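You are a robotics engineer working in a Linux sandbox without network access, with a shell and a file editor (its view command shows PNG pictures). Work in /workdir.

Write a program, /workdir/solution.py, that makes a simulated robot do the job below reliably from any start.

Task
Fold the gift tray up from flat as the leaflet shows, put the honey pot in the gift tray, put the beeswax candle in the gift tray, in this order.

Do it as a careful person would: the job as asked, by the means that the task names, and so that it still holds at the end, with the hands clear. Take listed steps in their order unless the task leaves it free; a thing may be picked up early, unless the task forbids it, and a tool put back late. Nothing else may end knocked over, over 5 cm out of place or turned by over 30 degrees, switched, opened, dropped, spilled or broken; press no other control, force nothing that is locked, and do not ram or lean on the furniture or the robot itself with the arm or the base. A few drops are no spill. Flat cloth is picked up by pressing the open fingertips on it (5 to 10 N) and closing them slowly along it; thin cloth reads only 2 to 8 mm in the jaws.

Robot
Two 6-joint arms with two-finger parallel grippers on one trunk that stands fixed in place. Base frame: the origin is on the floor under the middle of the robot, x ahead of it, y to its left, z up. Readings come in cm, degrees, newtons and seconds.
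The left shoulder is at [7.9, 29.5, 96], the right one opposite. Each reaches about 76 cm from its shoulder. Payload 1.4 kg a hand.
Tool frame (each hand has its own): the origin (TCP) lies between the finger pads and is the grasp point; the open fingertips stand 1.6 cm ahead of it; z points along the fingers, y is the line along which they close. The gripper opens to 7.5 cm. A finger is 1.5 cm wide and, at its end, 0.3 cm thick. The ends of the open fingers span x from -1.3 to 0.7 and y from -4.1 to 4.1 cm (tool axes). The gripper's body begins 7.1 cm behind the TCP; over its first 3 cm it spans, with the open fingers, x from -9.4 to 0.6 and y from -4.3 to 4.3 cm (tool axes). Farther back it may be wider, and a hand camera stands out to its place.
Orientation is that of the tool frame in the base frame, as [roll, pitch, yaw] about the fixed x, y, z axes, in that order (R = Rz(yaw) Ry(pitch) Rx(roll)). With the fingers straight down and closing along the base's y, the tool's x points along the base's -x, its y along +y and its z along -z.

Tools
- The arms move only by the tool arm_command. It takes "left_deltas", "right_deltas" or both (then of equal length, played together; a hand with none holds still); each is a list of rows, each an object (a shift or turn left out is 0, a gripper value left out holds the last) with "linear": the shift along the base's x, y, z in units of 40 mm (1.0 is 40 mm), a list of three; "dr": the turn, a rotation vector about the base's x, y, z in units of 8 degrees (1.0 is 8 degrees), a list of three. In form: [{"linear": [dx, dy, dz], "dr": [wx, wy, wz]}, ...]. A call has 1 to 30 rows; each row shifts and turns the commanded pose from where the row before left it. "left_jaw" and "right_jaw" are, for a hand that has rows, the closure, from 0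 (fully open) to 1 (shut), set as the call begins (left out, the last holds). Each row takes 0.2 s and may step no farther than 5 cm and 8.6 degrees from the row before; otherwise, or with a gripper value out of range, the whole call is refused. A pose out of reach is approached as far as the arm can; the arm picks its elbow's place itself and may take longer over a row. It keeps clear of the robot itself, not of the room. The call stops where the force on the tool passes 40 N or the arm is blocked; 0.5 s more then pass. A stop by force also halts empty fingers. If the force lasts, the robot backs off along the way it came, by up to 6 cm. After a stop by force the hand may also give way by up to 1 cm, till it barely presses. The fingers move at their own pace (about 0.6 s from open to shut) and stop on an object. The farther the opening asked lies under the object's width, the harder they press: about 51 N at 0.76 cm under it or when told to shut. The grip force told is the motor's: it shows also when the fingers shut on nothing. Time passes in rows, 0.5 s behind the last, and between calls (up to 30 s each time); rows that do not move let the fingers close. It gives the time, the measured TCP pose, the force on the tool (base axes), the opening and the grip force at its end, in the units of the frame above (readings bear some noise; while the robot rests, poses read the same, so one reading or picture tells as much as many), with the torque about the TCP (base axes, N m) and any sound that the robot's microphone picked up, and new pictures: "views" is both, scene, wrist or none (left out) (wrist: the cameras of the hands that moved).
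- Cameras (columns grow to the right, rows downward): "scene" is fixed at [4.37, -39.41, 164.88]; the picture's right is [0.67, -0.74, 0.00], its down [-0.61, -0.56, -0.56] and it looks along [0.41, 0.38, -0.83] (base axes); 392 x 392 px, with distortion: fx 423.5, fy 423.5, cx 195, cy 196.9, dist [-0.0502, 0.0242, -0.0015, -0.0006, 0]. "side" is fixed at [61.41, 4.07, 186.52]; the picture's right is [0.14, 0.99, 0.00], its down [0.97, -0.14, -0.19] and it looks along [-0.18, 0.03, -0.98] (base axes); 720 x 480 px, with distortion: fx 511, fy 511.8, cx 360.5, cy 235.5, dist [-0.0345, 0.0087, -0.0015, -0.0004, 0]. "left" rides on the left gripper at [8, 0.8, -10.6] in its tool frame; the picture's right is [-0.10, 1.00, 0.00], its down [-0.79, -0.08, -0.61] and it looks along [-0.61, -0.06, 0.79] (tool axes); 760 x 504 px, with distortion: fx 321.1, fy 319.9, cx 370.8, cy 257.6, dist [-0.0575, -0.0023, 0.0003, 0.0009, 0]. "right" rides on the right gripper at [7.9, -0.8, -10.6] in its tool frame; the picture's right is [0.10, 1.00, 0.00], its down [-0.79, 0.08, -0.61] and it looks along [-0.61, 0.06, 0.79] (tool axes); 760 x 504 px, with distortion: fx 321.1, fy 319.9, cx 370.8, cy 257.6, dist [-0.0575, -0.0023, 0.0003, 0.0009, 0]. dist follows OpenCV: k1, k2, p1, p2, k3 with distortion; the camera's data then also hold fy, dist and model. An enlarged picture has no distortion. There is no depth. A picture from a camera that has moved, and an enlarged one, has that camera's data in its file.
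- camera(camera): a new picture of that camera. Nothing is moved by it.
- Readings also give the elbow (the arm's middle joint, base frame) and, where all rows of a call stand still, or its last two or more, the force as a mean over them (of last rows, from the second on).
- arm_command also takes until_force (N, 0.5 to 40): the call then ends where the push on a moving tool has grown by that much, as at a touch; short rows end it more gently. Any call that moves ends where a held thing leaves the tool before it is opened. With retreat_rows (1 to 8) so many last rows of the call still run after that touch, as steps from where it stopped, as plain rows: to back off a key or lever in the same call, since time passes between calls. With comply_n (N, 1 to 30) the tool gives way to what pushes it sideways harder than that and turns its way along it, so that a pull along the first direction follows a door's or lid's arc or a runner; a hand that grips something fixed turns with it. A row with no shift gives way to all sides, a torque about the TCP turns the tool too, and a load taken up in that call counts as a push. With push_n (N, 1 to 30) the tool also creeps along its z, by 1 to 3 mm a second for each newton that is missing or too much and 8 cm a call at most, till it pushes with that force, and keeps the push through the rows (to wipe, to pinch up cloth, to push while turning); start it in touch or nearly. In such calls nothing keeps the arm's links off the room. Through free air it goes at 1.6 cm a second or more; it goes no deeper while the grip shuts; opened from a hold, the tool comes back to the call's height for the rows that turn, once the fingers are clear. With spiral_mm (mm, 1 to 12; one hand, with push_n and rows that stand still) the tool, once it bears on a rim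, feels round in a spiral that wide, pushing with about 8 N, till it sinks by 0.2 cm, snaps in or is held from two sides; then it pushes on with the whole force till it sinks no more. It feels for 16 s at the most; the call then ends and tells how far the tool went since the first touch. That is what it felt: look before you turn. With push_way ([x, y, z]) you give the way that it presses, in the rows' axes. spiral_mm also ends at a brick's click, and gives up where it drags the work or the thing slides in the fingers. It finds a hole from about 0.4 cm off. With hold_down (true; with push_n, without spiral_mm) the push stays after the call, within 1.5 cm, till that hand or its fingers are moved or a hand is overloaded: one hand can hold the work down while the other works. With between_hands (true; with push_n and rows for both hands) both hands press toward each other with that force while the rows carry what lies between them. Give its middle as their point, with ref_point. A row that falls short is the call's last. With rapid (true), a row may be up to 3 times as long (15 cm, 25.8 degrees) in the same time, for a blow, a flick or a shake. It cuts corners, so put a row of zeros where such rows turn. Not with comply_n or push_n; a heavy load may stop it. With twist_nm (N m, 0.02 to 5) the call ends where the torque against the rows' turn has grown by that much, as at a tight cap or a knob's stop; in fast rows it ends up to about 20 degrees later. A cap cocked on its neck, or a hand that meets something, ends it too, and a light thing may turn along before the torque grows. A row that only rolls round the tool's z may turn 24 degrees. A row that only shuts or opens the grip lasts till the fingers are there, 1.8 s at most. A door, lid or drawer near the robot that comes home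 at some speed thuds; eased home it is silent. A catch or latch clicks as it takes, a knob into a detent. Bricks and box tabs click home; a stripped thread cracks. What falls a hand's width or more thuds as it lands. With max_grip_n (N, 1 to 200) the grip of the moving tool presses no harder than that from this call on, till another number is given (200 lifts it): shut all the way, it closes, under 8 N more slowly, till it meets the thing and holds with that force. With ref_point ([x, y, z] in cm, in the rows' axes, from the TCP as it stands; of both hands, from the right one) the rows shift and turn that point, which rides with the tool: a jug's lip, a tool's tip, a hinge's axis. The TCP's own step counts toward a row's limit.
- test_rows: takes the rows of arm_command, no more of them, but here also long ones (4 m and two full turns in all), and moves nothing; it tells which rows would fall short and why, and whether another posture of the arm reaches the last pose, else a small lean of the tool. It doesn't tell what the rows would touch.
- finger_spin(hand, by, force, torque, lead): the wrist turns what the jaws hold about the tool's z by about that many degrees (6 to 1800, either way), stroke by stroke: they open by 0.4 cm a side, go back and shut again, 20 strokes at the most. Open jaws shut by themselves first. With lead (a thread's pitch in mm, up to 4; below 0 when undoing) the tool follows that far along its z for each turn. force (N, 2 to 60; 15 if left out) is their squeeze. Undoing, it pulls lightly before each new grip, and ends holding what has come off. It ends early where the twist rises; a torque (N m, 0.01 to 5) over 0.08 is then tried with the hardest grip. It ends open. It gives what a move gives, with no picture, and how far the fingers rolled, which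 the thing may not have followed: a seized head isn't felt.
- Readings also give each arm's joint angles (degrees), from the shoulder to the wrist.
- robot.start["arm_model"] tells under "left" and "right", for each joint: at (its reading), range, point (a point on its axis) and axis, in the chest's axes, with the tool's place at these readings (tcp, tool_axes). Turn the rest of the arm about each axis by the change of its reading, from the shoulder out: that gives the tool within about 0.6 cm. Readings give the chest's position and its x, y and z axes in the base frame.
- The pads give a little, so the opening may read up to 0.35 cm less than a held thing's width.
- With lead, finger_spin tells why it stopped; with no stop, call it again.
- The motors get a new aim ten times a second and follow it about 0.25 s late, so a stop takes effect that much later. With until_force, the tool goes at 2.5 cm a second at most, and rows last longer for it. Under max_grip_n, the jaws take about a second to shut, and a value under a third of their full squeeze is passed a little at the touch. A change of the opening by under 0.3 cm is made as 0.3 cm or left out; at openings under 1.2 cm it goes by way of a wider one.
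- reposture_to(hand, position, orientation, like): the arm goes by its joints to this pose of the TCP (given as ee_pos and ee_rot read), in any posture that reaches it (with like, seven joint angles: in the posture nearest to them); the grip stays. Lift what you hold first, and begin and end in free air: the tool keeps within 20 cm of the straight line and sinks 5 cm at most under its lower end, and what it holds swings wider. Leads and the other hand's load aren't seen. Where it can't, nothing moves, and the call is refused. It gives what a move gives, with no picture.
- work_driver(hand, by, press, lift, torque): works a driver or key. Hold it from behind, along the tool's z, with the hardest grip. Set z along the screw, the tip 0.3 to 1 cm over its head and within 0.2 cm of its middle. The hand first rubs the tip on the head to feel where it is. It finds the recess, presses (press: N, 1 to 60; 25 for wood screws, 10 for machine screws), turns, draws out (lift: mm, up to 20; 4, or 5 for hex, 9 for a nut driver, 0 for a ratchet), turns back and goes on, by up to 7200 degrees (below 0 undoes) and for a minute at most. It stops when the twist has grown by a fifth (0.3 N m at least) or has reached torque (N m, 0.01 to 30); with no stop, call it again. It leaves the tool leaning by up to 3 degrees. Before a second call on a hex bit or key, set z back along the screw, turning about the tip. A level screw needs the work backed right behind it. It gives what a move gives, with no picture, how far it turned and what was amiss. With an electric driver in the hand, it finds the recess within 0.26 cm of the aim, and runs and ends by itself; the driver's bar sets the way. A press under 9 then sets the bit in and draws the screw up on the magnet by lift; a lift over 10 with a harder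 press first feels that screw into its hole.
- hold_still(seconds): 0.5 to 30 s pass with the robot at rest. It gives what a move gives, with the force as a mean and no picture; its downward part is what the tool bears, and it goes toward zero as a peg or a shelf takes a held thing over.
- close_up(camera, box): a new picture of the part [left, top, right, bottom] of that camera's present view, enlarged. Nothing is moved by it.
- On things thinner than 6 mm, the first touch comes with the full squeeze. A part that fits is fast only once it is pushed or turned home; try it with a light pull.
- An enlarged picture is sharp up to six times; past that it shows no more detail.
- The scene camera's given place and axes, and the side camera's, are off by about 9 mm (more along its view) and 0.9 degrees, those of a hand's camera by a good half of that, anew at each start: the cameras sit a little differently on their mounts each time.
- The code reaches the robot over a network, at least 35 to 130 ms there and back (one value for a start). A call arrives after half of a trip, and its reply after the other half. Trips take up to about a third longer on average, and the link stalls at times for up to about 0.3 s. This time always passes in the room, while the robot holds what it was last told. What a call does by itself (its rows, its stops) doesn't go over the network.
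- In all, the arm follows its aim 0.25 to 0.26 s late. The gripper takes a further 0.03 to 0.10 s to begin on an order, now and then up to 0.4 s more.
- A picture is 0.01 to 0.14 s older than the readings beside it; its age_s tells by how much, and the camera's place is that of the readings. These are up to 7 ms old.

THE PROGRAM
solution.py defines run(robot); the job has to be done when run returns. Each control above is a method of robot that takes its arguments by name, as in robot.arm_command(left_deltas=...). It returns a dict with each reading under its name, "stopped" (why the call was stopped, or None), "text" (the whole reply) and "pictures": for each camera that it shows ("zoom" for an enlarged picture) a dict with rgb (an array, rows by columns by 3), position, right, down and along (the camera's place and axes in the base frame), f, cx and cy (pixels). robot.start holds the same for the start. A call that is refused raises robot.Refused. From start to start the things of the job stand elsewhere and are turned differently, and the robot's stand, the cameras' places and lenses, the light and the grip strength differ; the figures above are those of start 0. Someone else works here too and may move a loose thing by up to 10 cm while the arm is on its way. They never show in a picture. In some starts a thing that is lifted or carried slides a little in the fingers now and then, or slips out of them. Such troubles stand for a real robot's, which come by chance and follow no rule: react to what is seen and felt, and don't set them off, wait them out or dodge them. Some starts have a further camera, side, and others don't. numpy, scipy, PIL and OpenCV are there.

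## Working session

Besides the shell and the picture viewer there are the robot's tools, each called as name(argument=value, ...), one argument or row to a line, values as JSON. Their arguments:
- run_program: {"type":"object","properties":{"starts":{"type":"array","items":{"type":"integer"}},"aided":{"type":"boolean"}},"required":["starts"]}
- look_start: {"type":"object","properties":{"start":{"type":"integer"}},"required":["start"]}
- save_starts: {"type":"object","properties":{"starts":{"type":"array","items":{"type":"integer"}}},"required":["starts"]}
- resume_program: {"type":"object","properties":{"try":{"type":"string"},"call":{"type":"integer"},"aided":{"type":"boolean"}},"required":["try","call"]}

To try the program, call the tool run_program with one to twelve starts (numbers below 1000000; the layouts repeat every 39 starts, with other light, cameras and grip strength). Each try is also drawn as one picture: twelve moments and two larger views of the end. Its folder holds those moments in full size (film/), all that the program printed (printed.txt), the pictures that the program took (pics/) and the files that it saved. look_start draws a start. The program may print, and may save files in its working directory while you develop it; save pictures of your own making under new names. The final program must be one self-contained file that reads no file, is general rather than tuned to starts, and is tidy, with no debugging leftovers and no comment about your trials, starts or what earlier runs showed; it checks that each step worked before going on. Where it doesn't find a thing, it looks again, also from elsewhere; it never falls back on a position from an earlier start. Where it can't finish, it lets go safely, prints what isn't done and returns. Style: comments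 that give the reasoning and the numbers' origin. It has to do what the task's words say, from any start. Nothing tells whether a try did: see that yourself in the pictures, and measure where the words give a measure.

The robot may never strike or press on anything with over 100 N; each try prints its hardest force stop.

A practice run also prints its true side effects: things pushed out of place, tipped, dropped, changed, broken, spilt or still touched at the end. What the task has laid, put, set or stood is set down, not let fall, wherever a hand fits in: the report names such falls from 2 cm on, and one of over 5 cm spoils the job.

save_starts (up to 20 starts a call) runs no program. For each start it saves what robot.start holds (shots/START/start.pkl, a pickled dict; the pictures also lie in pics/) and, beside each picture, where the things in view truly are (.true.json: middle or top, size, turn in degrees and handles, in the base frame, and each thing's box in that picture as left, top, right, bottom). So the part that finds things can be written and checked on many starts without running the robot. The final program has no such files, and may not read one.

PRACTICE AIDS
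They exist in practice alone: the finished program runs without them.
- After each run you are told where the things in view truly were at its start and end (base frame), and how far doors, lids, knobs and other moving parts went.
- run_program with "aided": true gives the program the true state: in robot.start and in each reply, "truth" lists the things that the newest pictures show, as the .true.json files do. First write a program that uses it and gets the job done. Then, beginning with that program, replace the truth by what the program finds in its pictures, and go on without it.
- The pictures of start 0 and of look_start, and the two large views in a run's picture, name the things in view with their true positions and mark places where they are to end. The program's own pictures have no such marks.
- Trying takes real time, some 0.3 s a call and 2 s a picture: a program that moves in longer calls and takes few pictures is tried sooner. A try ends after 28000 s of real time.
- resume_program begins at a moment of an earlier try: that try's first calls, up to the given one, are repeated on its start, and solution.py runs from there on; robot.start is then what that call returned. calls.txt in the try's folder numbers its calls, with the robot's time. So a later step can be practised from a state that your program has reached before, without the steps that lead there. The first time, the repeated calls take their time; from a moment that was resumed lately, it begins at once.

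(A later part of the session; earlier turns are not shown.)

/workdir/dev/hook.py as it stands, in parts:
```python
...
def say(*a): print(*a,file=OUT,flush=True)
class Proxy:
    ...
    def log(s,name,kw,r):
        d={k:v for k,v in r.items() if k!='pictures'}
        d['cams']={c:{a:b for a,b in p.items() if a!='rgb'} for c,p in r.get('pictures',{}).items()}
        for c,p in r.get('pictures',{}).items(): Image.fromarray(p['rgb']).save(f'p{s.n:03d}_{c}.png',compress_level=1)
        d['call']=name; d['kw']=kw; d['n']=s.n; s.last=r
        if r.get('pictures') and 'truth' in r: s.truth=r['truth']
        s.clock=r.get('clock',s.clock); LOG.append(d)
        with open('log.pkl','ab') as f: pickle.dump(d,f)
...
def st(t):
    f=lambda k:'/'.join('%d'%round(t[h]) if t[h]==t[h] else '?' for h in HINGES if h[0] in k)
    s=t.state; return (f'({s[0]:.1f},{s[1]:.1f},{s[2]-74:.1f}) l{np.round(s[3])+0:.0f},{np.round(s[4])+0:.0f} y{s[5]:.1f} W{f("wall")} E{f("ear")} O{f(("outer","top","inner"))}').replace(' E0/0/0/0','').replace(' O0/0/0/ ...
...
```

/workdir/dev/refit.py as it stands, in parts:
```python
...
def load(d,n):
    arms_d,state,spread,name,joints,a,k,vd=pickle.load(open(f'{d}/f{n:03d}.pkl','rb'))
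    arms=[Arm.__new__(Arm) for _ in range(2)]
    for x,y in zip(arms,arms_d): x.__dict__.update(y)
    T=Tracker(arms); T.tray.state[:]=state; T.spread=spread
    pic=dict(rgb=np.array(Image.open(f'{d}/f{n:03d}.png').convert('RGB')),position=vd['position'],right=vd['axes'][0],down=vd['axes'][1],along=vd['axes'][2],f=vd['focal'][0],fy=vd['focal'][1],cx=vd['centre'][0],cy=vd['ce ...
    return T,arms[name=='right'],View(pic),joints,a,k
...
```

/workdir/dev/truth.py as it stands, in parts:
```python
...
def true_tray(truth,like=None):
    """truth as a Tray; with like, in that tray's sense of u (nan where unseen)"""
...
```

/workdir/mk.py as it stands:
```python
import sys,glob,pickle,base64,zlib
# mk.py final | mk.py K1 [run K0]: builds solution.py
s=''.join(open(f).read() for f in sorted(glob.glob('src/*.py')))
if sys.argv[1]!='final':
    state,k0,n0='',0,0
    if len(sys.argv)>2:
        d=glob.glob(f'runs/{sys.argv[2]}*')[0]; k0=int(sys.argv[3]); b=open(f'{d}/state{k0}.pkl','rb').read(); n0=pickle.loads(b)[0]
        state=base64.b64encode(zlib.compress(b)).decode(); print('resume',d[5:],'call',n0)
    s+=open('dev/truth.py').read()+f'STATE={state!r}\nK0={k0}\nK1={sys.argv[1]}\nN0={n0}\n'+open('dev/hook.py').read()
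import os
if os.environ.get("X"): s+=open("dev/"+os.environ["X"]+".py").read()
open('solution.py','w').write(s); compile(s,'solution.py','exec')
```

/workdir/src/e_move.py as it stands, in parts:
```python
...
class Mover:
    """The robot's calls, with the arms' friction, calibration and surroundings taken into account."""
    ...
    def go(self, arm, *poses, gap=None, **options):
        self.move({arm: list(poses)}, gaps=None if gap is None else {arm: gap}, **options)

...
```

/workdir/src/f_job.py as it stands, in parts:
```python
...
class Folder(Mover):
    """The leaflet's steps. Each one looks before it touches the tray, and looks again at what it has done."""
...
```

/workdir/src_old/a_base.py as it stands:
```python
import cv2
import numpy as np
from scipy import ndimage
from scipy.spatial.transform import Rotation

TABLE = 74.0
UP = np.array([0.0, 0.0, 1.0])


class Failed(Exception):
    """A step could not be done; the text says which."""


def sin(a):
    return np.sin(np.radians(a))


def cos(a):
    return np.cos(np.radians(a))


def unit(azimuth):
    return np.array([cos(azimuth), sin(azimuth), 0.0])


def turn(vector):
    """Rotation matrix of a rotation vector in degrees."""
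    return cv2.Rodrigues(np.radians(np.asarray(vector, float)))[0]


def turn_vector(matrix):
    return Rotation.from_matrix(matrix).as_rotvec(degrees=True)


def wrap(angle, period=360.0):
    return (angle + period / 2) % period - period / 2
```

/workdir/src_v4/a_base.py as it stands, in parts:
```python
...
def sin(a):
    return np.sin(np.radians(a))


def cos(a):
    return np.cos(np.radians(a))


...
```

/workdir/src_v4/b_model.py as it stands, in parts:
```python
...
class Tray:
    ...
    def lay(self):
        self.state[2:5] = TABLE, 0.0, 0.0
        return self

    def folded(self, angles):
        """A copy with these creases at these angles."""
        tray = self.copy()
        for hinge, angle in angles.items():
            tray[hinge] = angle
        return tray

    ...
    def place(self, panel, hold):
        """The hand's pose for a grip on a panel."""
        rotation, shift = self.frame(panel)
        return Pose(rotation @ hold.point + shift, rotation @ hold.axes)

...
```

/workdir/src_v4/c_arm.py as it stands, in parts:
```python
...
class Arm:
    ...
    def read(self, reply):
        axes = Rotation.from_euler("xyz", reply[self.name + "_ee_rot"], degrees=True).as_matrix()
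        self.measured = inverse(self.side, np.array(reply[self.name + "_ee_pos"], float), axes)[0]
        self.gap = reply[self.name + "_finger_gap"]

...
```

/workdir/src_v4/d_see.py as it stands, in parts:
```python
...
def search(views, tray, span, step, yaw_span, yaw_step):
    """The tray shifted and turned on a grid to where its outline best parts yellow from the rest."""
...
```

```bash
cd /workdir && cat > dev/peekall.py <<'E'

def _truth(self):
    self.robot.camera(camera='left'); a=true_tray(self.robot.truth,self.tray); say('   peek',self.robot.n,st(a).replace('nan','?'))
def swing(self, arm, hinge, hold, angle):
    _truth(self)
    angles = np.linspace(self.tray.lay()[hinge], angle, int(abs(angle - self.tray[hinge]) / 12) + 2)
    for part in np.array_split(angles[1:],4):
        self.go(arm, *[self.tray.folded({hinge: a}).place(hinge, hold) for a in part], pace=0.9, rest=1); _truth(self)
    self.tray[hinge] = angle
Folder.swing=swing
_press=Mover.press
def press(self,*a): _truth(self); _press(self,*a); _truth(self)
Mover.press=press
E
X=peekall python3 mk.py 13 064_start55 12; python3 - <<'E'
import pickle
for run,ns in (('064_start38',range(243,250)),('064_start28',range(298,305))):
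  f=open(f'/workdir/runs/{run}/log.pkl','rb')
  while 1:
    try: d=pickle.load(f)
    except EOFError: break
    a='left' if '38' in run else 'right'
    if d['n'] in ns: print(d['n'],d.get(a+'_force'),d.get(a+'_joint angles'),len(d['kw'].get(a+'_deltas',[])))
E
sed -n "/=== step 18 /,/=== step 19 /p" runs/064_start61/out.txt | grep -v "fit\|notice\|review" | cut -c1-125 | sed -n '2,6p;17,24p'
```

```text
resume 064_start55 call 223
243 [-0.4, -0.2, 2.2] [59.7, 49.5, 0.0, 81.3, 52.5, 96.7, -31.5] 6
244 [-1.9, 2.2, 5.1] [59.7, 49.5, 0.0, 81.3, 52.1, 96.7, -31.7] 4
245 [-3.6, 6.0, 0.9] [57.7, 52.1, 0.0, 75.8, 57.1, 93.2, -34.1] 2
246 [0.9, 1.5, 5.9] [22.7, 10.3, 0.0, 139.0, 4.3, 38.8, -59.5] 12
247 [0.5, 0.9, 6.0] [22.6, 10.4, 0.0, 139.3, 3.7, 38.3, -59.5] 0
248 [-3.6, 4.9, 0.5] [57.7, 52.0, 0.0, 75.6, 56.2, 92.6, -34.6] 12
249 [-3.2, 5.4, 0.3] [58.0, 51.6, 0.0, 77.1, 55.6, 94.2, -33.2] 2
298 [0.0, 0.7, 2.3] [53.4, 58.0, 0.0, 65.8, 64.5, 97.4, -36.0] 6
299 [-0.6, 1.2, 3.8] [53.3, 58.0, 0.0, 65.9, 63.9, 97.5, -36.0] 4
300 [-7.7, -7.5, 0.5] [51.0, 63.0, 0.0, 55.7, 72.7, 92.6, -38.7] 3
301 [0.2, -0.3, 3.9] [22.2, 24.5, 0.0, 128.2, 4.4, 39.2, -56.9] 12
302 [0.8, -0.1, 4.4] [22.1, 24.8, 0.0, 128.5, 3.5, 38.4, -57.0] 0
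303 [-4.2, -6.0, 0.7] [51.0, 63.1, 0.0, 55.0, 71.7, 92.0, -39.3] 12
304 [-5.1, -5.8, 0.4] [51.4, 61.7, 0.0, 57.7, 70.8, 93.9, -37.8] 2
>>> roll_end [1]
   test right (row 7: the arm would meet the robot's body; short by 1.5 cm and 3.0 d
   choose roll an end 972 best 0.9 took 0.6 [] l cam178 tilt0 way0 r cam129 tilt35 way0
333 t587 pin:1502 l 38.3,20.1,11.0 off -0.2,0.1,-0.3 0° gap 0.0
333 t587 pin:1502 r 38.2,-5.2,8.2 off -0.6,-0.1,-0.7 1° gap 0.0
347 t609 insist:919 l 37.9,7.2,3.9 off 0.2,-0.5,0.6 2° gap 4.48 F [-0. -2. -0.]
348 t610 insist:919 l 37.9,7.5,2.9 off 0.1,-0.5,0.8 2° gap 3.89 F [-1. -2. -1.]
349 t611 insist:919 l 37.9,7.7,1.8 off -0.1,-0.4,0.5 1° gap 3.5 1N F [-1. -1. -2.]
350 t613 insist:919 l 37.9,7.9,0.9 off -0.0,-0.3,-0.4 1° gap 3.14 1N F [-1. -0. -3.]
351 t614 insist:919 l 37.9,8.2,0.8 off 0.0,-0.1,-0.2 0° gap 2.22 8N F [-1. -0. -2.]
   !! 352 ['stopped=stopped in row 1 (right hand): the force on the tool passed its limit at 40 N (the readings are from afte
352 t615 seat_tabs:1661 l 37.8,8.6,0.5 off 0.0,0.0,0.0 0° gap 0.83 58N
FAILED a move ended early (stopped in row 1 (right hand): the force on the tool passed its limit at 40 N (the readings are fr
```

resume_program(
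  try="064_start55",
  call=223,
  aided=true,
)

```text
start 55: the program ran to its end; ended at 403 s after 36 calls; force stops 0; side effects: none; picture: runs/065_start55/film.png
truly, at the start (base frame, cm): gift tray middle [39.2, 3.5, 74.1], turned 82.0 degrees; honey pot middle [43.7, 39.5, 77.2], turned -59.0 degrees; gift tray inside top [38.8, 3.6, 74.3], turned 82.0 degrees; beeswax candle middle [41.6, -22.6, 76.7], turned -75.0 degrees; gift tray left back ear middle [29.5, -6.2, 74.1], turned to 0.0 degrees (shut 90.0, open 0.0); gift tray right back ear middle [32.6, 15.5, 74.1], turned to -0.0 degrees (shut 90.0, open 0.0); gift tray left outer wall middle [37.5, -7.8, 74.1], turned to 0.0 degrees (shut 90.0, open 0.0); gift tray left wall top middle [37.1, -10.8, 74.1], turned to -0.0 degrees (shut 90.0, open 0.0); gift tray right wall top middle [41.2, 17.9, 74.1], turned to -0.0 degrees (shut 90.0, open 0.0); gift tray left inner wall middle [36.7, -13.7, 74.1], turned to -0.0 degrees (shut 90.0, open 0.0); gift tray right outer wall middle [40.8, 14.9, 74.1], turned to 0.0 degrees (shut 90.0, open 0.0); gift tray right inner wall middle [41.6, 20.8, 74.1], turned to -0.0 degrees (shut 90.0, open 0.0); gift tray back wall middle [30.9, 4.7, 74.1], turned to -0.0 degrees (shut 90.0, open 0.0); gift tray left front ear middle [45.7, -8.5, 74.1], turned to -0.0 degrees (shut 90.0, open 0.0); gift tray right front ear middle [48.8, 13.2, 74.1], turned to -0.0 degrees (shut 90.0, open 0.0); gift tray front wall middle [47.4, 2.4, 74.1], turned to -0.0 degrees (shut 90.0, open 0.0)
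truly, at the end (base frame, cm): gift tray middle [35.5, 4.1, 74.2], turned 89.0 degrees; honey pot middle [43.7, 39.5, 77.2], turned -59.0 degrees; gift tray inside top [35.1, 4.1, 74.3], turned 89.0 degrees; beeswax candle middle [41.6, -22.6, 76.7], turned -75.0 degrees; gift tray right back ear middle [32.3, 13.4, 76.7], turned to 73.8 degrees (shut 90.0, open 0.0); gift tray left back ear middle [32.2, -4.3, 76.7], turned to 91.2 degrees (shut 90.0, open 0.0); gift tray right front ear middle [38.7, 12.6, 76.7], turned to 89.8 degrees (shut 90.0, open 0.0); gift tray left front ear middle [42.5, -6.4, 76.7], turned to -37.0 degrees (shut 90.0, open 0.0); gift tray right wall top middle [35.6, 18.6, 74.2], turned to 0.5 degrees (shut 90.0, open 0.0); gift tray left wall top middle [35.3, -10.3, 74.2], turned to 0.3 degrees (shut 90.0, open 0.0); gift tray right inner wall middle [35.6, 21.6, 74.2], turned to -0.0 degrees (shut 90.0, open 0.0); gift tray left inner wall middle [35.3, -13.3, 74.2], turned to 0.2 degrees (shut 90.0, open 0.0); gift tray left outer wall middle [35.3, -7.4, 74.2], turned to 0.0 degrees (shut 90.0, open 0.0); gift tray right outer wall middle [35.6, 15.6, 74.1], turned to -0.0 degrees (shut 90.0, open 0.0); gift tray back wall middle [29.8, 4.2, 76.8], turned to 90.5 degrees (shut 90.0, open 0.0); gift tray front wall middle [41.1, 4.1, 76.8], turned to 89.3 degrees (shut 90.0, open 0.0)
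truly, parts that move: gift tray left back ear turns from 90 (shut) to 0 (open) degrees: 0 at the start, -68.6 to 156.9 on the way, 91.2 at the end; gift tray right back ear turns from 90 (shut) to 0 (open) degrees: -0 at the start, -68.6 to 155.4 on the way, 73.8 at the end; gift tray left outer wall turns from 90 (shut) to 0 (open) degrees: 0 at the start, -3.6 to 0.6 on the way, 0 at the end; gift tray left wall top turns from 90 (shut) to 0 (open) degrees: -0 at the start, -0.2 to 0.3 on the way, 0.3 at the end; gift tray right wall top turns from 90 (shut) to 0 (open) degrees: -0 at the start, -0 to 0.5 on the way, 0.5 at the end; gift tray left inner wall turns from 90 (shut) to 0 (open) degrees: -0 at the start, -0 to 0.2 on the way, 0.2 at the end; gift tray right outer wall turns from 90 (shut) to 0 (open) degrees: 0 at the start, 0 to 1 on the way, -0 at the end; gift tray right inner wall turns from 90 (shut) to 0 (open) degrees: -0 at the start, -0 to -0 on the way, -0 at the end
reached step 13
```

```bash
cd /workdir && grep "peek\|swing\|press\|fold_ear\|unpin" runs/065_start55/out.txt | cut -c1-110
```

```text
>>> fold_ear [-1, 1]
   peek 228 (36.0,4.4,0.1) y91.0 W89/89 E74/-36/90/-37
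229 t368 press:898 l 38.8,15.5,1.3 off -0.0,0.0,-0.2 0° gap 0.0
230 t372 press:903 l 38.8,15.4,0.5 off -0.1,0.2,-0.3 1° gap 0.0 F [  0.   0. -11.]
   peek 231 (36.0,4.4,0.1) y91.0 W89/89 E74/-36/90/-37
233 t375 fold_ear:1568 r 32.7,-8.2,2.6 off -0.4,-0.1,-0.2 1° gap 4.96
234 t377 fold_ear:1569 r 32.7,-8.2,2.6 off -0.5,-0.3,-0.2 1° gap 0.2
   peek 235 (35.4,4.2,0.1) y89.0 W89/89 E74/23/90/-37
236 t379 swing:2009 r 34.7,-6.8,2.5 off -0.8,-0.3,-0.0 2° gap 0.2
   peek 237 (35.4,4.2,0.1) y89.0 W90/89 E74/55/90/-37
238 t381 swing:2009 r 35.5,-4.4,2.5 off -0.8,-0.3,0.1 2° gap 0.2
   peek 239 (35.4,4.2,0.2) l1,0 y89.0 W91/89 E74/89/90/-37 O1/0/0/0/0/0
240 t383 swing:2009 r 34.8,-2.0,2.5 off -0.8,-0.3,0.3 2° gap 0.2
   peek 241 (35.4,4.1,0.2) l1,0 y89.0 W90/89 E74/123/90/-37 O1/0/0/0/0/0
242 t385 swing:2009 r 32.9,-0.4,2.4 off -0.6,-0.2,0.3 2° gap 0.2
   peek 243 (35.5,4.1,0.1) y89.0 W91/89 E74/157/90/-37
   peek 245 (35.5,4.1,0.1) y89.0 W91/89 E74/157/90/-37
246 t392 swing:2009 r 34.2,-1.3,2.5 off -0.7,-0.4,0.3 2° gap 0.2
   peek 247 (35.5,4.1,0.2) l1,0 y89.0 W90/89 E74/137/90/-37 O1/0/0/0/0/0
248 t393 swing:2009 r 35.1,-2.5,2.5 off -0.6,-0.3,0.1 2° gap 0.2
   peek 249 (35.5,4.1,0.0) y89.0 W91/89 E74/116/90/-37
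250 t394 swing:2009 r 35.3,-3.3,2.5 off -0.6,-0.3,0.0 2° gap 0.2
   peek 251 (35.5,4.1,0.0) y89.0 W91/89 E74/106/90/-37
252 t396 swing:2009 r 35.4,-4.0,2.5 off -0.6,-0.3,0.0 2° gap 0.2
   peek 253 (35.5,4.1,0.0) y89.0 W90/89 E74/95/90/-37
256 t400 unpin:1512 l 38.7,15.6,7.7 off 0.3,-0.1,-0.4 0° gap 0.0
```

```bash
cd /workdir && python3 - <<'E'
import re,glob,numpy as np
for d in sorted(glob.glob('runs/06[24]_*')):
    t=open(d+'/out.txt').read(); prev=None; out=[]
    for blk in t.split('=== step ')[1:]:
        m=re.findall(r'<<< \(([-\d.]+),([-\d.]+).*?y([-\d.]+).*?\| T.*?E([-\d/?]+)',blk)
        g=re.search(r'>>> fold_ear \[(-?1), (-?1)\]',blk); ch=re.search(r'choose fold an ear.*\[\] (\w cam\S+ tilt\S+ way\S+)',blk)
        if g and ch and m and prev:
            e,s=int(g[1]),int(g[2]); idx=lambda e,s:(e<0)+2*(s<0)
            E0=prev[3].split('/'); E1=m[-1][3].split('/'); o=idx(e,-s)
            if E0[o]!='?' and int(E0[o])>60:
                sw=re.findall(r'swing:\d+ \w ([-\d.,]+) off ([-\d.,]+)',blk)[-1]; p=np.array(eval(sw[0]))+eval(sw[1])
                x,y,yaw=map(float,m[-1][:3]); a=np.radians(yaw); v=-(p[0]-x)*np.sin(a)+(p[1]-y)*np.cos(a)
                out.append('%s h%.1f z%.1f %s>%s'%(ch[1].replace('cam','').replace('tilt','t').replace('way','w'),5.65-s*v,p[2],E0[o],E1[o]))
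        if m: prev=m[-1]
    print(d[5:].replace('_start',':'),' | '.join(out))
E
```

```text
062:16 l 165 t13 w-16 h4.1 z2.1 90>90 | r -180 t9 w1 h4.7 z2.1 91>91
062:2 l 177 t15 w-3 h4.6 z2.1 90>90 | r -180 t12 w1 h4.8 z2.1 91>91
062:22 l 179 t12 w-3 h4.5 z2.0 91>91 | r -178 t13 w2 h4.6 z2.1 91>91
062:27 l -179 t1 w0 h4.7 z2.9 91>91 | l -145 t9 w58 h4.3 z2.7 91>91 | r -171 t29 w9 h4.2 z2.2 90>90
062:30 l 179 t10 w-2 h4.6 z2.3 90>90 | r -178 t10 w3 h4.4 z1.9 91>91
062:32 l 165 t13 w-15 h4.2 z1.9 90>90 | r 171 t9 w-8 h4.6 z2.3 91>91
062:35 l 167 t13 w-13 h4.0 z2.3 90>90 | r 172 t11 w-7 h4.6 z2.2 91>91
062:36 l 178 t13 w-3 h4.5 z2.0 90>90 | r -179 t12 w2 h4.6 z2.1 90>90
064:13 r 179 t1 w179 h4.4 z2.6 89>84 | r 151 t13 w-35 h4.3 z2.6 91>91 | l -178 t15 w2 h4.5 z2.5 90>90
064:28 l 179 t31 w-1 h4.0 z2.3 91>91 | r -178 t13 w2 h4.8 z1.9 91>91
064:29 l 178 t29 w-3 h4.2 z2.0 91>73 | r -179 t28 w1 h4.1 z2.2 91>91 | l 151 t0 w2 h3.9 z2.6 90>90
064:38 l 178 t31 w-2 h4.1 z2.3 91>86 | r -178 t27 w2 h4.2 z2.1 90>80
064:41 l 178 t32 w-2 h4.2 z2.4 91>91 | r -178 t28 w2 h4.6 z2.3 90>74
064:55 l 179 t31 w-1 h4.5 z2.3 90>74 | l 150 t15 w-30 h4.0 z2.4 90>90 | r -179 t27 w1 h4.4 z2.0 91>73
064:6 l 175 t9 w-7 h4.5 z2.4 90>90 | r 179 t24 w-0 h4.3 z2.4 91>87
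064:61 l 180 t30 w-0 h4.4 z2.1 91>73 | l 153 t8 w120 h3.2 z3.1 90>90 | r -179 t28 w1 h4.1 z2.3 90>90
```

```bash
cd /workdir && ls && wc -l src/*.py && cat mk.py && cat src/a_base.py
```

```text
cal.pkl
dev
dry.sh
ed.py
edges.py
geo.py
lagfit.py
last.sh
layouts.npy
lg.py
m_scene.png
m_side.png
mk.py
mont.py
out.txt
pics
pk.sh
rect.png
rect.py
runs
shots
show.sh
solution.py
src
src_old
src_v2
src_v3
src_v4
start0
sum.sh
summ.py
t.py
t10.py
t11.py
t12.py
t2.py
t3.py
t4.py
t5.py
t6.py
t7.py
t8.py
t9.py
txt.py
v.png
    56 src/a_base.py
   177 src/b_model.py
   162 src/c_arm.py
   374 src/d_see.py
   296 src/e_move.py
   646 src/f_job.py
   162 src/g_fill.py
  1873 total
import sys,glob,pickle,base64,zlib
# mk.py final | mk.py K1 [run K0]: builds solution.py
s=''.join(open(f).read() for f in sorted(glob.glob('src/*.py')))
if sys.argv[1]!='final':
    state,k0,n0='',0,0
    if len(sys.argv)>2:
        d=glob.glob(f'runs/{sys.argv[2]}*')[0]; k0=int(sys.argv[3]); b=open(f'{d}/state{k0}.pkl','rb').read(); n0=pickle.loads(b)[0]
        state=base64.b64encode(zlib.compress(b)).decode(); print('resume',d[5:],'call',n0)
    s+=open('dev/truth.py').read()+f'STATE={state!r}\nK0={k0}\nK1={sys.argv[1]}\nN0={n0}\n'+open('dev/hook.py').read()
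import os
if os.environ.get("X"): s+=open("dev/"+os.environ["X"]+".py").read()
open('solution.py','w').write(s); compile(s,'solution.py','exec')
import collections
import contextlib
import copy
import itertools

import cv2
import numpy as np
from scipy import ndimage
from scipy.spatial.transform import Rotation

# Lengths are in cm, angles in degrees, forces in N. TABLE is the top's nominal height: the
# calibration shifts each arm's frame until the flat blank lies at it.
TABLE = 74.0
FORWARD, LEFT, UP = np.eye(3)
SIGNS = (1, -1)


class Failed(Exception):
    """A step could not be done; the text says why."""


class Slipped(Failed):
    """The robot ended a move because what it held has left the fingers."""


def sin(a):
    return np.sin(np.radians(a))


def cos(a):
    return np.cos(np.radians(a))


def angle_of(x, y):
    return np.degrees(np.arctan2(y, x))


def unit(azimuth):
    return np.array([cos(azimuth), sin(azimuth), 0.0])


def turn(vector):
    """Rotation matrix of a rotation vector in degrees."""
    return cv2.Rodrigues(np.radians(np.asarray(vector, float)))[0]


def turn_vector(matrix):
    return Rotation.from_matrix(matrix).as_rotvec(degrees=True)


def wrap(angle, period=360.0):
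    return (angle + period / 2) % period - period / 2


def length(vector):
    return np.linalg.norm(vector, axis=-1)
```

```bash
cd /workdir && cat src/b_model.py src/c_arm.py
```

```text
# ---------------------------------------------------------------- the tray's shape

# The blank as measured flat, in cm from the floor's middle: u runs along it, v across it.
CARD = 0.3
WALL_HINGE, WALL_EDGE = 5.65, 11.0
EAR_HINGE = 8.49
OUTER_HINGE, TOP_HINGE, INNER_HINGE, INNER_EDGE = 8.83, 14.14, 14.81, 20.0
END_HEIGHT = TOP_HINGE - OUTER_HINGE + CARD


def make_panels():
    """name -> (parent, hinge point, hinge axis, outline, cut edges as runs of corners)."""
    floor = [(8.8, 5.65), (-8.8, 5.65), (-8.8, -5.65), (8.8, -5.65)]
    panels = {"floor": (None, None, None, floor, [])}
    for s in SIGNS:
        wall = [(8.58, s * WALL_HINGE), (8.58, s * WALL_EDGE), (-8.58, s * WALL_EDGE), (-8.58, s * WALL_HINGE)]
        panels["wall", s] = ("floor", (0, s * WALL_HINGE), (s, 0), wall, [wall[1:3]])
        for e in SIGNS:
            ear = [(e * u, s * v) for u, v in ((8.58, 10.78), (11.3, 10.6), (13.8, 9.25), (13.8, 6.35),
                                               (13.45, 6.0), (8.58, 6.0))]
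            panels["ear", e, s] = (("wall", s), (e * EAR_HINGE, 0), (0, -e), ear, [ear])
    for e in SIGNS:
        parent = "floor"
        for name, u0, u1, v0, v1 in (("outer", OUTER_HINGE, TOP_HINGE, 5.8, 5.8),
                                     ("top", TOP_HINGE, INNER_HINGE, 5.4, 5.4),
                                     ("inner", INNER_HINGE, INNER_EDGE, 5.35, 5.13)):
            box = [(e * u0, v0), (e * u1, v1), (e * u1, -v1), (e * u0, -v0)]
            cuts = [] if name == "top" else [box[:2], box[2:]]
            if name == "inner":
                cuts += [[(e * u, v0), (e * u, v1)] for u, v0, v1 in (
                    (u1, -1.8, 1.8), (u1, 4.2, 5.1), (u1, -4.2, -5.1), (20.33, 2.2, 3.8), (20.33, -2.2, -3.8))]
            panels[name, e] = (parent, (e * u0, 0), (0, -e), box, cuts)
            parent = (name, e)
    return panels


PANELS = make_panels()
HINGES = [name for name in PANELS if name != "floor"]
RIMS = {name: np.concatenate([np.linspace([*a, 0], [*b, 0], int(length(np.subtract(a, b))) + 1, endpoint=False)
                              for a, b in zip(outline, outline[1:] + outline[:1])])
        for name, (_, _, _, outline, _) in PANELS.items()}


def make_edge_points(spacing=0.45):
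    """Points along every cut edge and floor slot: panel number, place, direction out of the card."""
    number, place, outward = [], [], []

    def add(k, a, b, inside):
        a, b = np.array(a), np.array(b)
        length = np.linalg.norm(b - a)
        normal = np.array([b[1] - a[1], a[0] - b[0]]) / length
        normal *= np.sign(normal @ (a - inside))
        count = int(length / spacing)
        for t in (np.arange(count) + 0.5) / max(count, 1):
            number.append(k)
            place.append([*(a + t * (b - a)), 0.0])
            outward.append([*normal, 0.0])

    for k, (_, _, _, outline, cuts) in enumerate(PANELS.values()):
        for run in cuts:
            for a, b in zip(run, run[1:]):
                add(k, a, b, np.mean(outline, 0))
    for e in SIGNS:
        for s in SIGNS:
            add(0, (e * 8.0, s * 1.9), (e * 8.0, s * 4.1), np.zeros(2))
            add(0, (e * 8.0, s * 1.8), (e * 8.46, s * 1.8), np.zeros(2))
            add(0, (e * 8.0, s * 4.17), (e * 8.46, s * 4.17), np.array([0, s * 9.0]))
    return np.array(number), np.array(place), np.array(outward)


EDGE_PANEL, EDGE_PLACE, EDGE_OUT = make_edge_points()


class Tray:
    """The tray's state as one vector: middle (3), lean (2), direction of u (1), then each crease's angle."""

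    def __init__(self, state):
        self.state = state

    @property
    def middle(self):
        return self.state[:3].copy()

    @property
    def yaw(self):
        return self.state[5]

    @property
    def axes(self):
        return turn([*self.state[3:5], 0]) @ turn(self.yaw * UP)

    def __getitem__(self, hinge):
        return self.state[6 + HINGES.index(hinge)]

    def __setitem__(self, hinge, angle):
        self.state[6 + HINGES.index(hinge)] = angle

    def copy(self):
        return Tray(self.state.copy())

    def at(self, u, v, z=0.0):
        """A point of the base frame; z counts from the floor's underside."""
        return self.state[:3] + self.axes @ [u, v, z]

    def local(self, point):
        return (point - self.state[:3]) @ self.axes

    def move(self, vector=np.zeros(3), about=np.zeros(3), shift=np.zeros(3)):
        """Turns the whole tray about a point, then shifts it."""
        axes = turn(vector) @ self.axes
        self.state[:3] = about + turn(vector) @ (self.state[:3] - about) + shift
        lean = np.cross(UP, axes[:, 2]) / np.sinc(np.arccos(min(axes[2, 2], 1.0)) / np.pi)
        self.state[3:5] = np.degrees(lean[:2])
        self.state[5] = angle_of(*(turn(-np.degrees(lean)) @ axes)[:2, 0])
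        return self

    def lay(self):
        self.state[2:5] = TABLE, 0.0, 0.0
        return self

    def folded(self, angles):
        """A copy with these creases at these angles."""
        tray = self.copy()
        for hinge, angle in angles.items():
            tray[hinge] = angle
        return tray

    def frame(self, panel):
        return [part[1 + HINGES.index(panel)] for part in self.frames()]

    def place(self, panel, hold):
        """The hand's pose for a grip on a panel."""
        rotation, shift = self.frame(panel)
        return Pose(rotation @ hold.point + shift, rotation @ hold.axes)

    def face(self, panel, u, v):
        """A point of a panel's outer face (the blank's underside), and the direction out of that face."""
        rotation, shift = self.frame(panel)
        return rotation @ [u, v, -CARD / 2] + shift, -rotation[:, 2]

    def follow(self, before, poses):
        """Poses that were planned for the tray in an earlier place, carried along to this one."""
        spin = wrap(self.yaw - before.yaw) * UP
        return [pose.turned(spin, before.middle).moved(self.middle - before.middle) for pose in poses]

    def hold_of(self, panel, pose):
        """The grip that a hand in this pose has on a panel."""
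        rotation, shift = self.frame(panel)
        axes = rotation.T @ pose.axes
        return on_panel(*((pose.point - shift) @ rotation)[:2], angle_of(*axes[:2, 2]), np.sign(axes[2, 1]))

    def frames(self):
        """Each panel's rotation and shift, from the flat blank's middle plane into the base frame."""
        frames = {"floor": (self.axes, self.at(0, 0, CARD / 2))}
        for name, angle in zip(HINGES, self.state[6:]):
            parent, point, axis = PANELS[name][:3]
            point, fold = np.array([*point, 0.0]), turn(np.array([*axis, 0.0]) * angle)
            rotation, shift = frames[parent]
            frames[name] = (rotation @ fold, shift + rotation @ (point - fold @ point))
        return np.array([r for r, _ in frames.values()]), np.array([t for _, t in frames.values()])

    def outlines(self):
        """The corners of every panel in the base frame."""
        return [np.c_[panel[3], np.zeros(len(panel[3]))] @ rotation.T + shift
                for rotation, shift, panel in zip(*self.frames(), PANELS.values())]

    def rim(self, without=None):
        """Points along the panels' outlines."""
        return np.concatenate([RIMS[name] @ rotation.T + shift
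                               for name, rotation, shift in zip(PANELS, *self.frames()) if name != without])

    def stages(self, middle, spin):
        """Five states on the way to a place and through a turn about the vertical."""
        shift = np.array([*middle[:2], TABLE]) - self.middle
        return [self.copy().move(part * spin * UP, self.middle, part * shift) for part in np.linspace(0, 1, 5)]


# ---------------------------------------------------------------- the arms

DOWN = np.diag([-1.0, 1.0, -1.0])
TIP = np.array([0.0, 0.0, 1.7])
# Link lengths and ranges are those of the robot's arm_model, whose third joint never moves.
SHOULDER, WRIST = np.array([6.0, 30.0, 96.0]), np.array([4.4, 0.0, 16.63])
UPPER_ARM, FOREARM, FOREARM_BEND, HAND_LINK = 26.4, 25.224, 13.76, 7.4
RANGES = np.array([[-148, 173], [-88, 118], [FOREARM_BEND, 175], [-88, 88], [2, 178], [-118, 118]])
# Each joint is a spring (N m per degree) behind dry friction, which leaves it this many degrees short.
STIFFNESS = np.radians([80, 80, 80, 10, 10, 10])
LAG = np.array([0.3, 1.1, 0.85, 0.8, 0.75, 0.65])


class Pose:
    """The point between the fingertips, the tool's axes, and the force to press with there."""

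    def __init__(self, point, axes, force=np.zeros(3)):
        self.point, self.axes, self.force = np.array(point, float), axes, np.array(force, float)

    def moved(self, shift):
        return Pose(self.point + shift, self.axes)

    def turned(self, vector, about):
        rotation = turn(vector)
        return Pose(about + rotation @ (self.point - about), rotation @ self.axes)

    def back(self, distance):
        return self.moved(-distance * self.axes[:, 2])

    def pressing(self, force):
        return Pose(self.point, self.axes, force)

    def towards(self, other, part):
        return Pose(self.point + part * (other.point - self.point),
                    turn(part * turn_vector(other.axes @ self.axes.T)) @ self.axes,
                    self.force + part * (other.force - self.force))


def pointing(camera, tilt=0.0, way=0.0):
    """Tool axes with the camera at one azimuth and the fingers tilted from straight down toward another."""
    return turn(tilt * unit(way - 90)) @ turn((camera - 180) * UP) @ DOWN


def touching(point, axes, gap=0.0, normal=UP):
    """The pose in which the fingertips (1.5 by 0.3 cm each) touch a face at a point with their nearest corner."""
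    return Pose(point + axes[:, :2] @ (np.clip(normal @ axes[:, :2] / 0.1, -1, 1) * [0.75, gap / 2 + 0.3]), axes)


def on_panel(u, v, heading, flip):
    """A grip on a panel, in the flat blank's axes: where the fingertips are and which way they point."""
    return Pose([u, v, 0], np.c_[flip * unit(heading + 90), flip * UP, unit(heading)])


def forward(side, joints):
    """TCP and tool axes for six joint angles."""
    swing, pitch = turn(-side * joints[0] * UP), sum(joints[1:4]) - 180
    links = np.array([joints[1], joints[1] + joints[2] - FOREARM_BEND, pitch + 180])
    reach = np.array([UPPER_ARM, FOREARM, HAND_LINK])
    axes = swing @ turn(pitch * LEFT) @ turn(side * (joints[4] - 90) * FORWARD) @ turn(side * joints[5] * UP) @ DOWN
    wrist = SHOULDER * [1, side, 1] + swing @ [2 + reach @ sin(links), 0, reach @ cos(links)]
    return wrist + axes @ WRIST, axes


def inverse(side, tcp, axes):
    """Joint angles for tool poses (any number at once), and how many cm the arm is short of full stretch."""
    wrist = tcp - axes @ WRIST - SHOULDER * [1, side, 1]
    swing = angle_of(wrist[..., 0], wrist[..., 1])
    rows = np.moveaxis(axes @ DOWN, (-2, -1), (0, 1))
    outward, across = cos(swing) * rows[0] + sin(swing) * rows[1], cos(swing) * rows[1] - sin(swing) * rows[0]
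    pitch = angle_of(rows[2, 2], outward[2])
    r = length(wrist[..., :2]) - 2 + HAND_LINK * sin(pitch)
    z = wrist[..., 2] + HAND_LINK * cos(pitch)
    span = np.hypot(r, z)
    elbow = np.degrees(np.arccos(np.clip((span ** 2 - UPPER_ARM ** 2 - FOREARM ** 2) / (2 * UPPER_ARM * FOREARM), -1, 1)))
    lift = angle_of(z, r) - angle_of(UPPER_ARM + FOREARM * cos(elbow), FOREARM * sin(elbow))
    elbow = elbow + FOREARM_BEND
    joints = np.stack([-side * swing, lift, elbow, pitch + 180 - lift - elbow,
                       90 - side * np.degrees(np.arcsin(np.clip(across[2], -1, 1))),
                       side * angle_of(across[1], across[0])], -1)
    return joints, UPPER_ARM + FOREARM - span


class Arm:
    """One arm: its calibration, what it was last told, and the commands that bring it to a pose."""

    def __init__(self, name, side, reply):
        self.name, self.side = name, side
        # Camera shift (3) and turn (3) on the hand, joint offsets (6), shift of the whole arm (3).
        self.error = np.zeros(15)
        self.read(reply)
        self.adopt(self.measured)
        picture = reply["pictures"][name]
        tcp, axes = forward(side, self.measured)
        self.mount = (picture["position"] - tcp) @ axes, np.array([picture[k] for k in ("right", "down", "along")]) @ axes

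    def read(self, reply):
        axes = Rotation.from_euler("xyz", reply[self.name + "_ee_rot"], degrees=True).as_matrix()
        self.measured = inverse(self.side, np.array(reply[self.name + "_ee_pos"], float), axes)[0]
        self.gap = reply[self.name + "_finger_gap"]

    def adopt(self, joints):
        """Takes these joint angles as what the robot now holds as its command."""
        self.planned, self.sent = joints.copy(), forward(self.side, joints)
        self.way, self.force = np.zeros(6), np.zeros(3)

    def true_pose(self, joints, error=None):
        error = self.error if error is None else error
        tcp, axes = forward(self.side, joints + error[6:12])
        return Pose(tcp + error[12:] + axes @ TIP, axes)

    @property
    def pose(self):
        return self.true_pose(self.measured)

    @property
    def aim(self):
        return self.true_pose(self.planned).pressing(self.force)

    def solve(self, points, axes):
        """The joint readings for fingertip poses, and how many degrees they keep from their limits."""
        joints, slack = inverse(self.side, points - axes @ TIP - self.error[12:], axes)
        joints = joints - self.error[6:12]
        # Near full stretch the elbow's angle says little, so each cm of reach left counts as 5 degrees.
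        return joints, np.minimum(np.minimum(joints - RANGES[:, 0], RANGES[:, 1] - joints).min(-1), 5 * slack)

    def joints_in(self, view):
        """The joint readings at which a picture of this hand's camera was taken."""
        axes = view.axes.T @ self.mount[1]
        return inverse(self.side, view.position - axes @ self.mount[0], axes)[0]

    def place_camera(self, view, hand, error):
        view.position = hand.point + hand.axes @ (self.mount[0] + error[:3] - TIP)
        view.axes = self.mount[1] @ (hand.axes @ turn(error[3:6])).T

    def levers(self, joints):
        """How far the fingertips go for each joint's turn, in m per radian."""
        here = self.true_pose(joints).point
        return np.array([self.true_pose(joints + step).point - here for step in 0.01 * np.eye(6)]) / np.radians(1)

    def digs_in(self, pose, way):
        """By how many N a finger on the table presses harder for each N that holds it back along a way."""
        levers = self.levers(self.solve(pose.point, pose.axes)[0])
        give = levers.T @ (levers / STIFFNESS[:, None])
        return give[2] @ way / give[2, 2]

    def command(self, pose):
        """The TCP pose to ask for: ahead by each joint's lag, and by the spring travel that gives the force."""
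        joints, spare = self.solve(pose.point, pose.axes)
        if spare < 0:
            raise Failed(f"the {self.name} hand cannot reach")
        self.way = np.clip(self.way + (joints - self.planned) / 0.1, -1, 1)
        self.planned, self.force = joints, pose.force
        springs = self.levers(joints) @ pose.force / STIFFNESS if pose.force.any() else 0
        return forward(self.side, joints + LAG * self.way + springs)


def row(start, end, part=1.0):
    """One row of arm_command: that part of the way between two TCP poses, in its units of 4 cm and 8 degrees."""
    return {"linear": (part * (end[0] - start[0]) / 4).tolist(),
            "dr": (part * turn_vector(end[1] @ start[1].T) / 8).tolist()}
```

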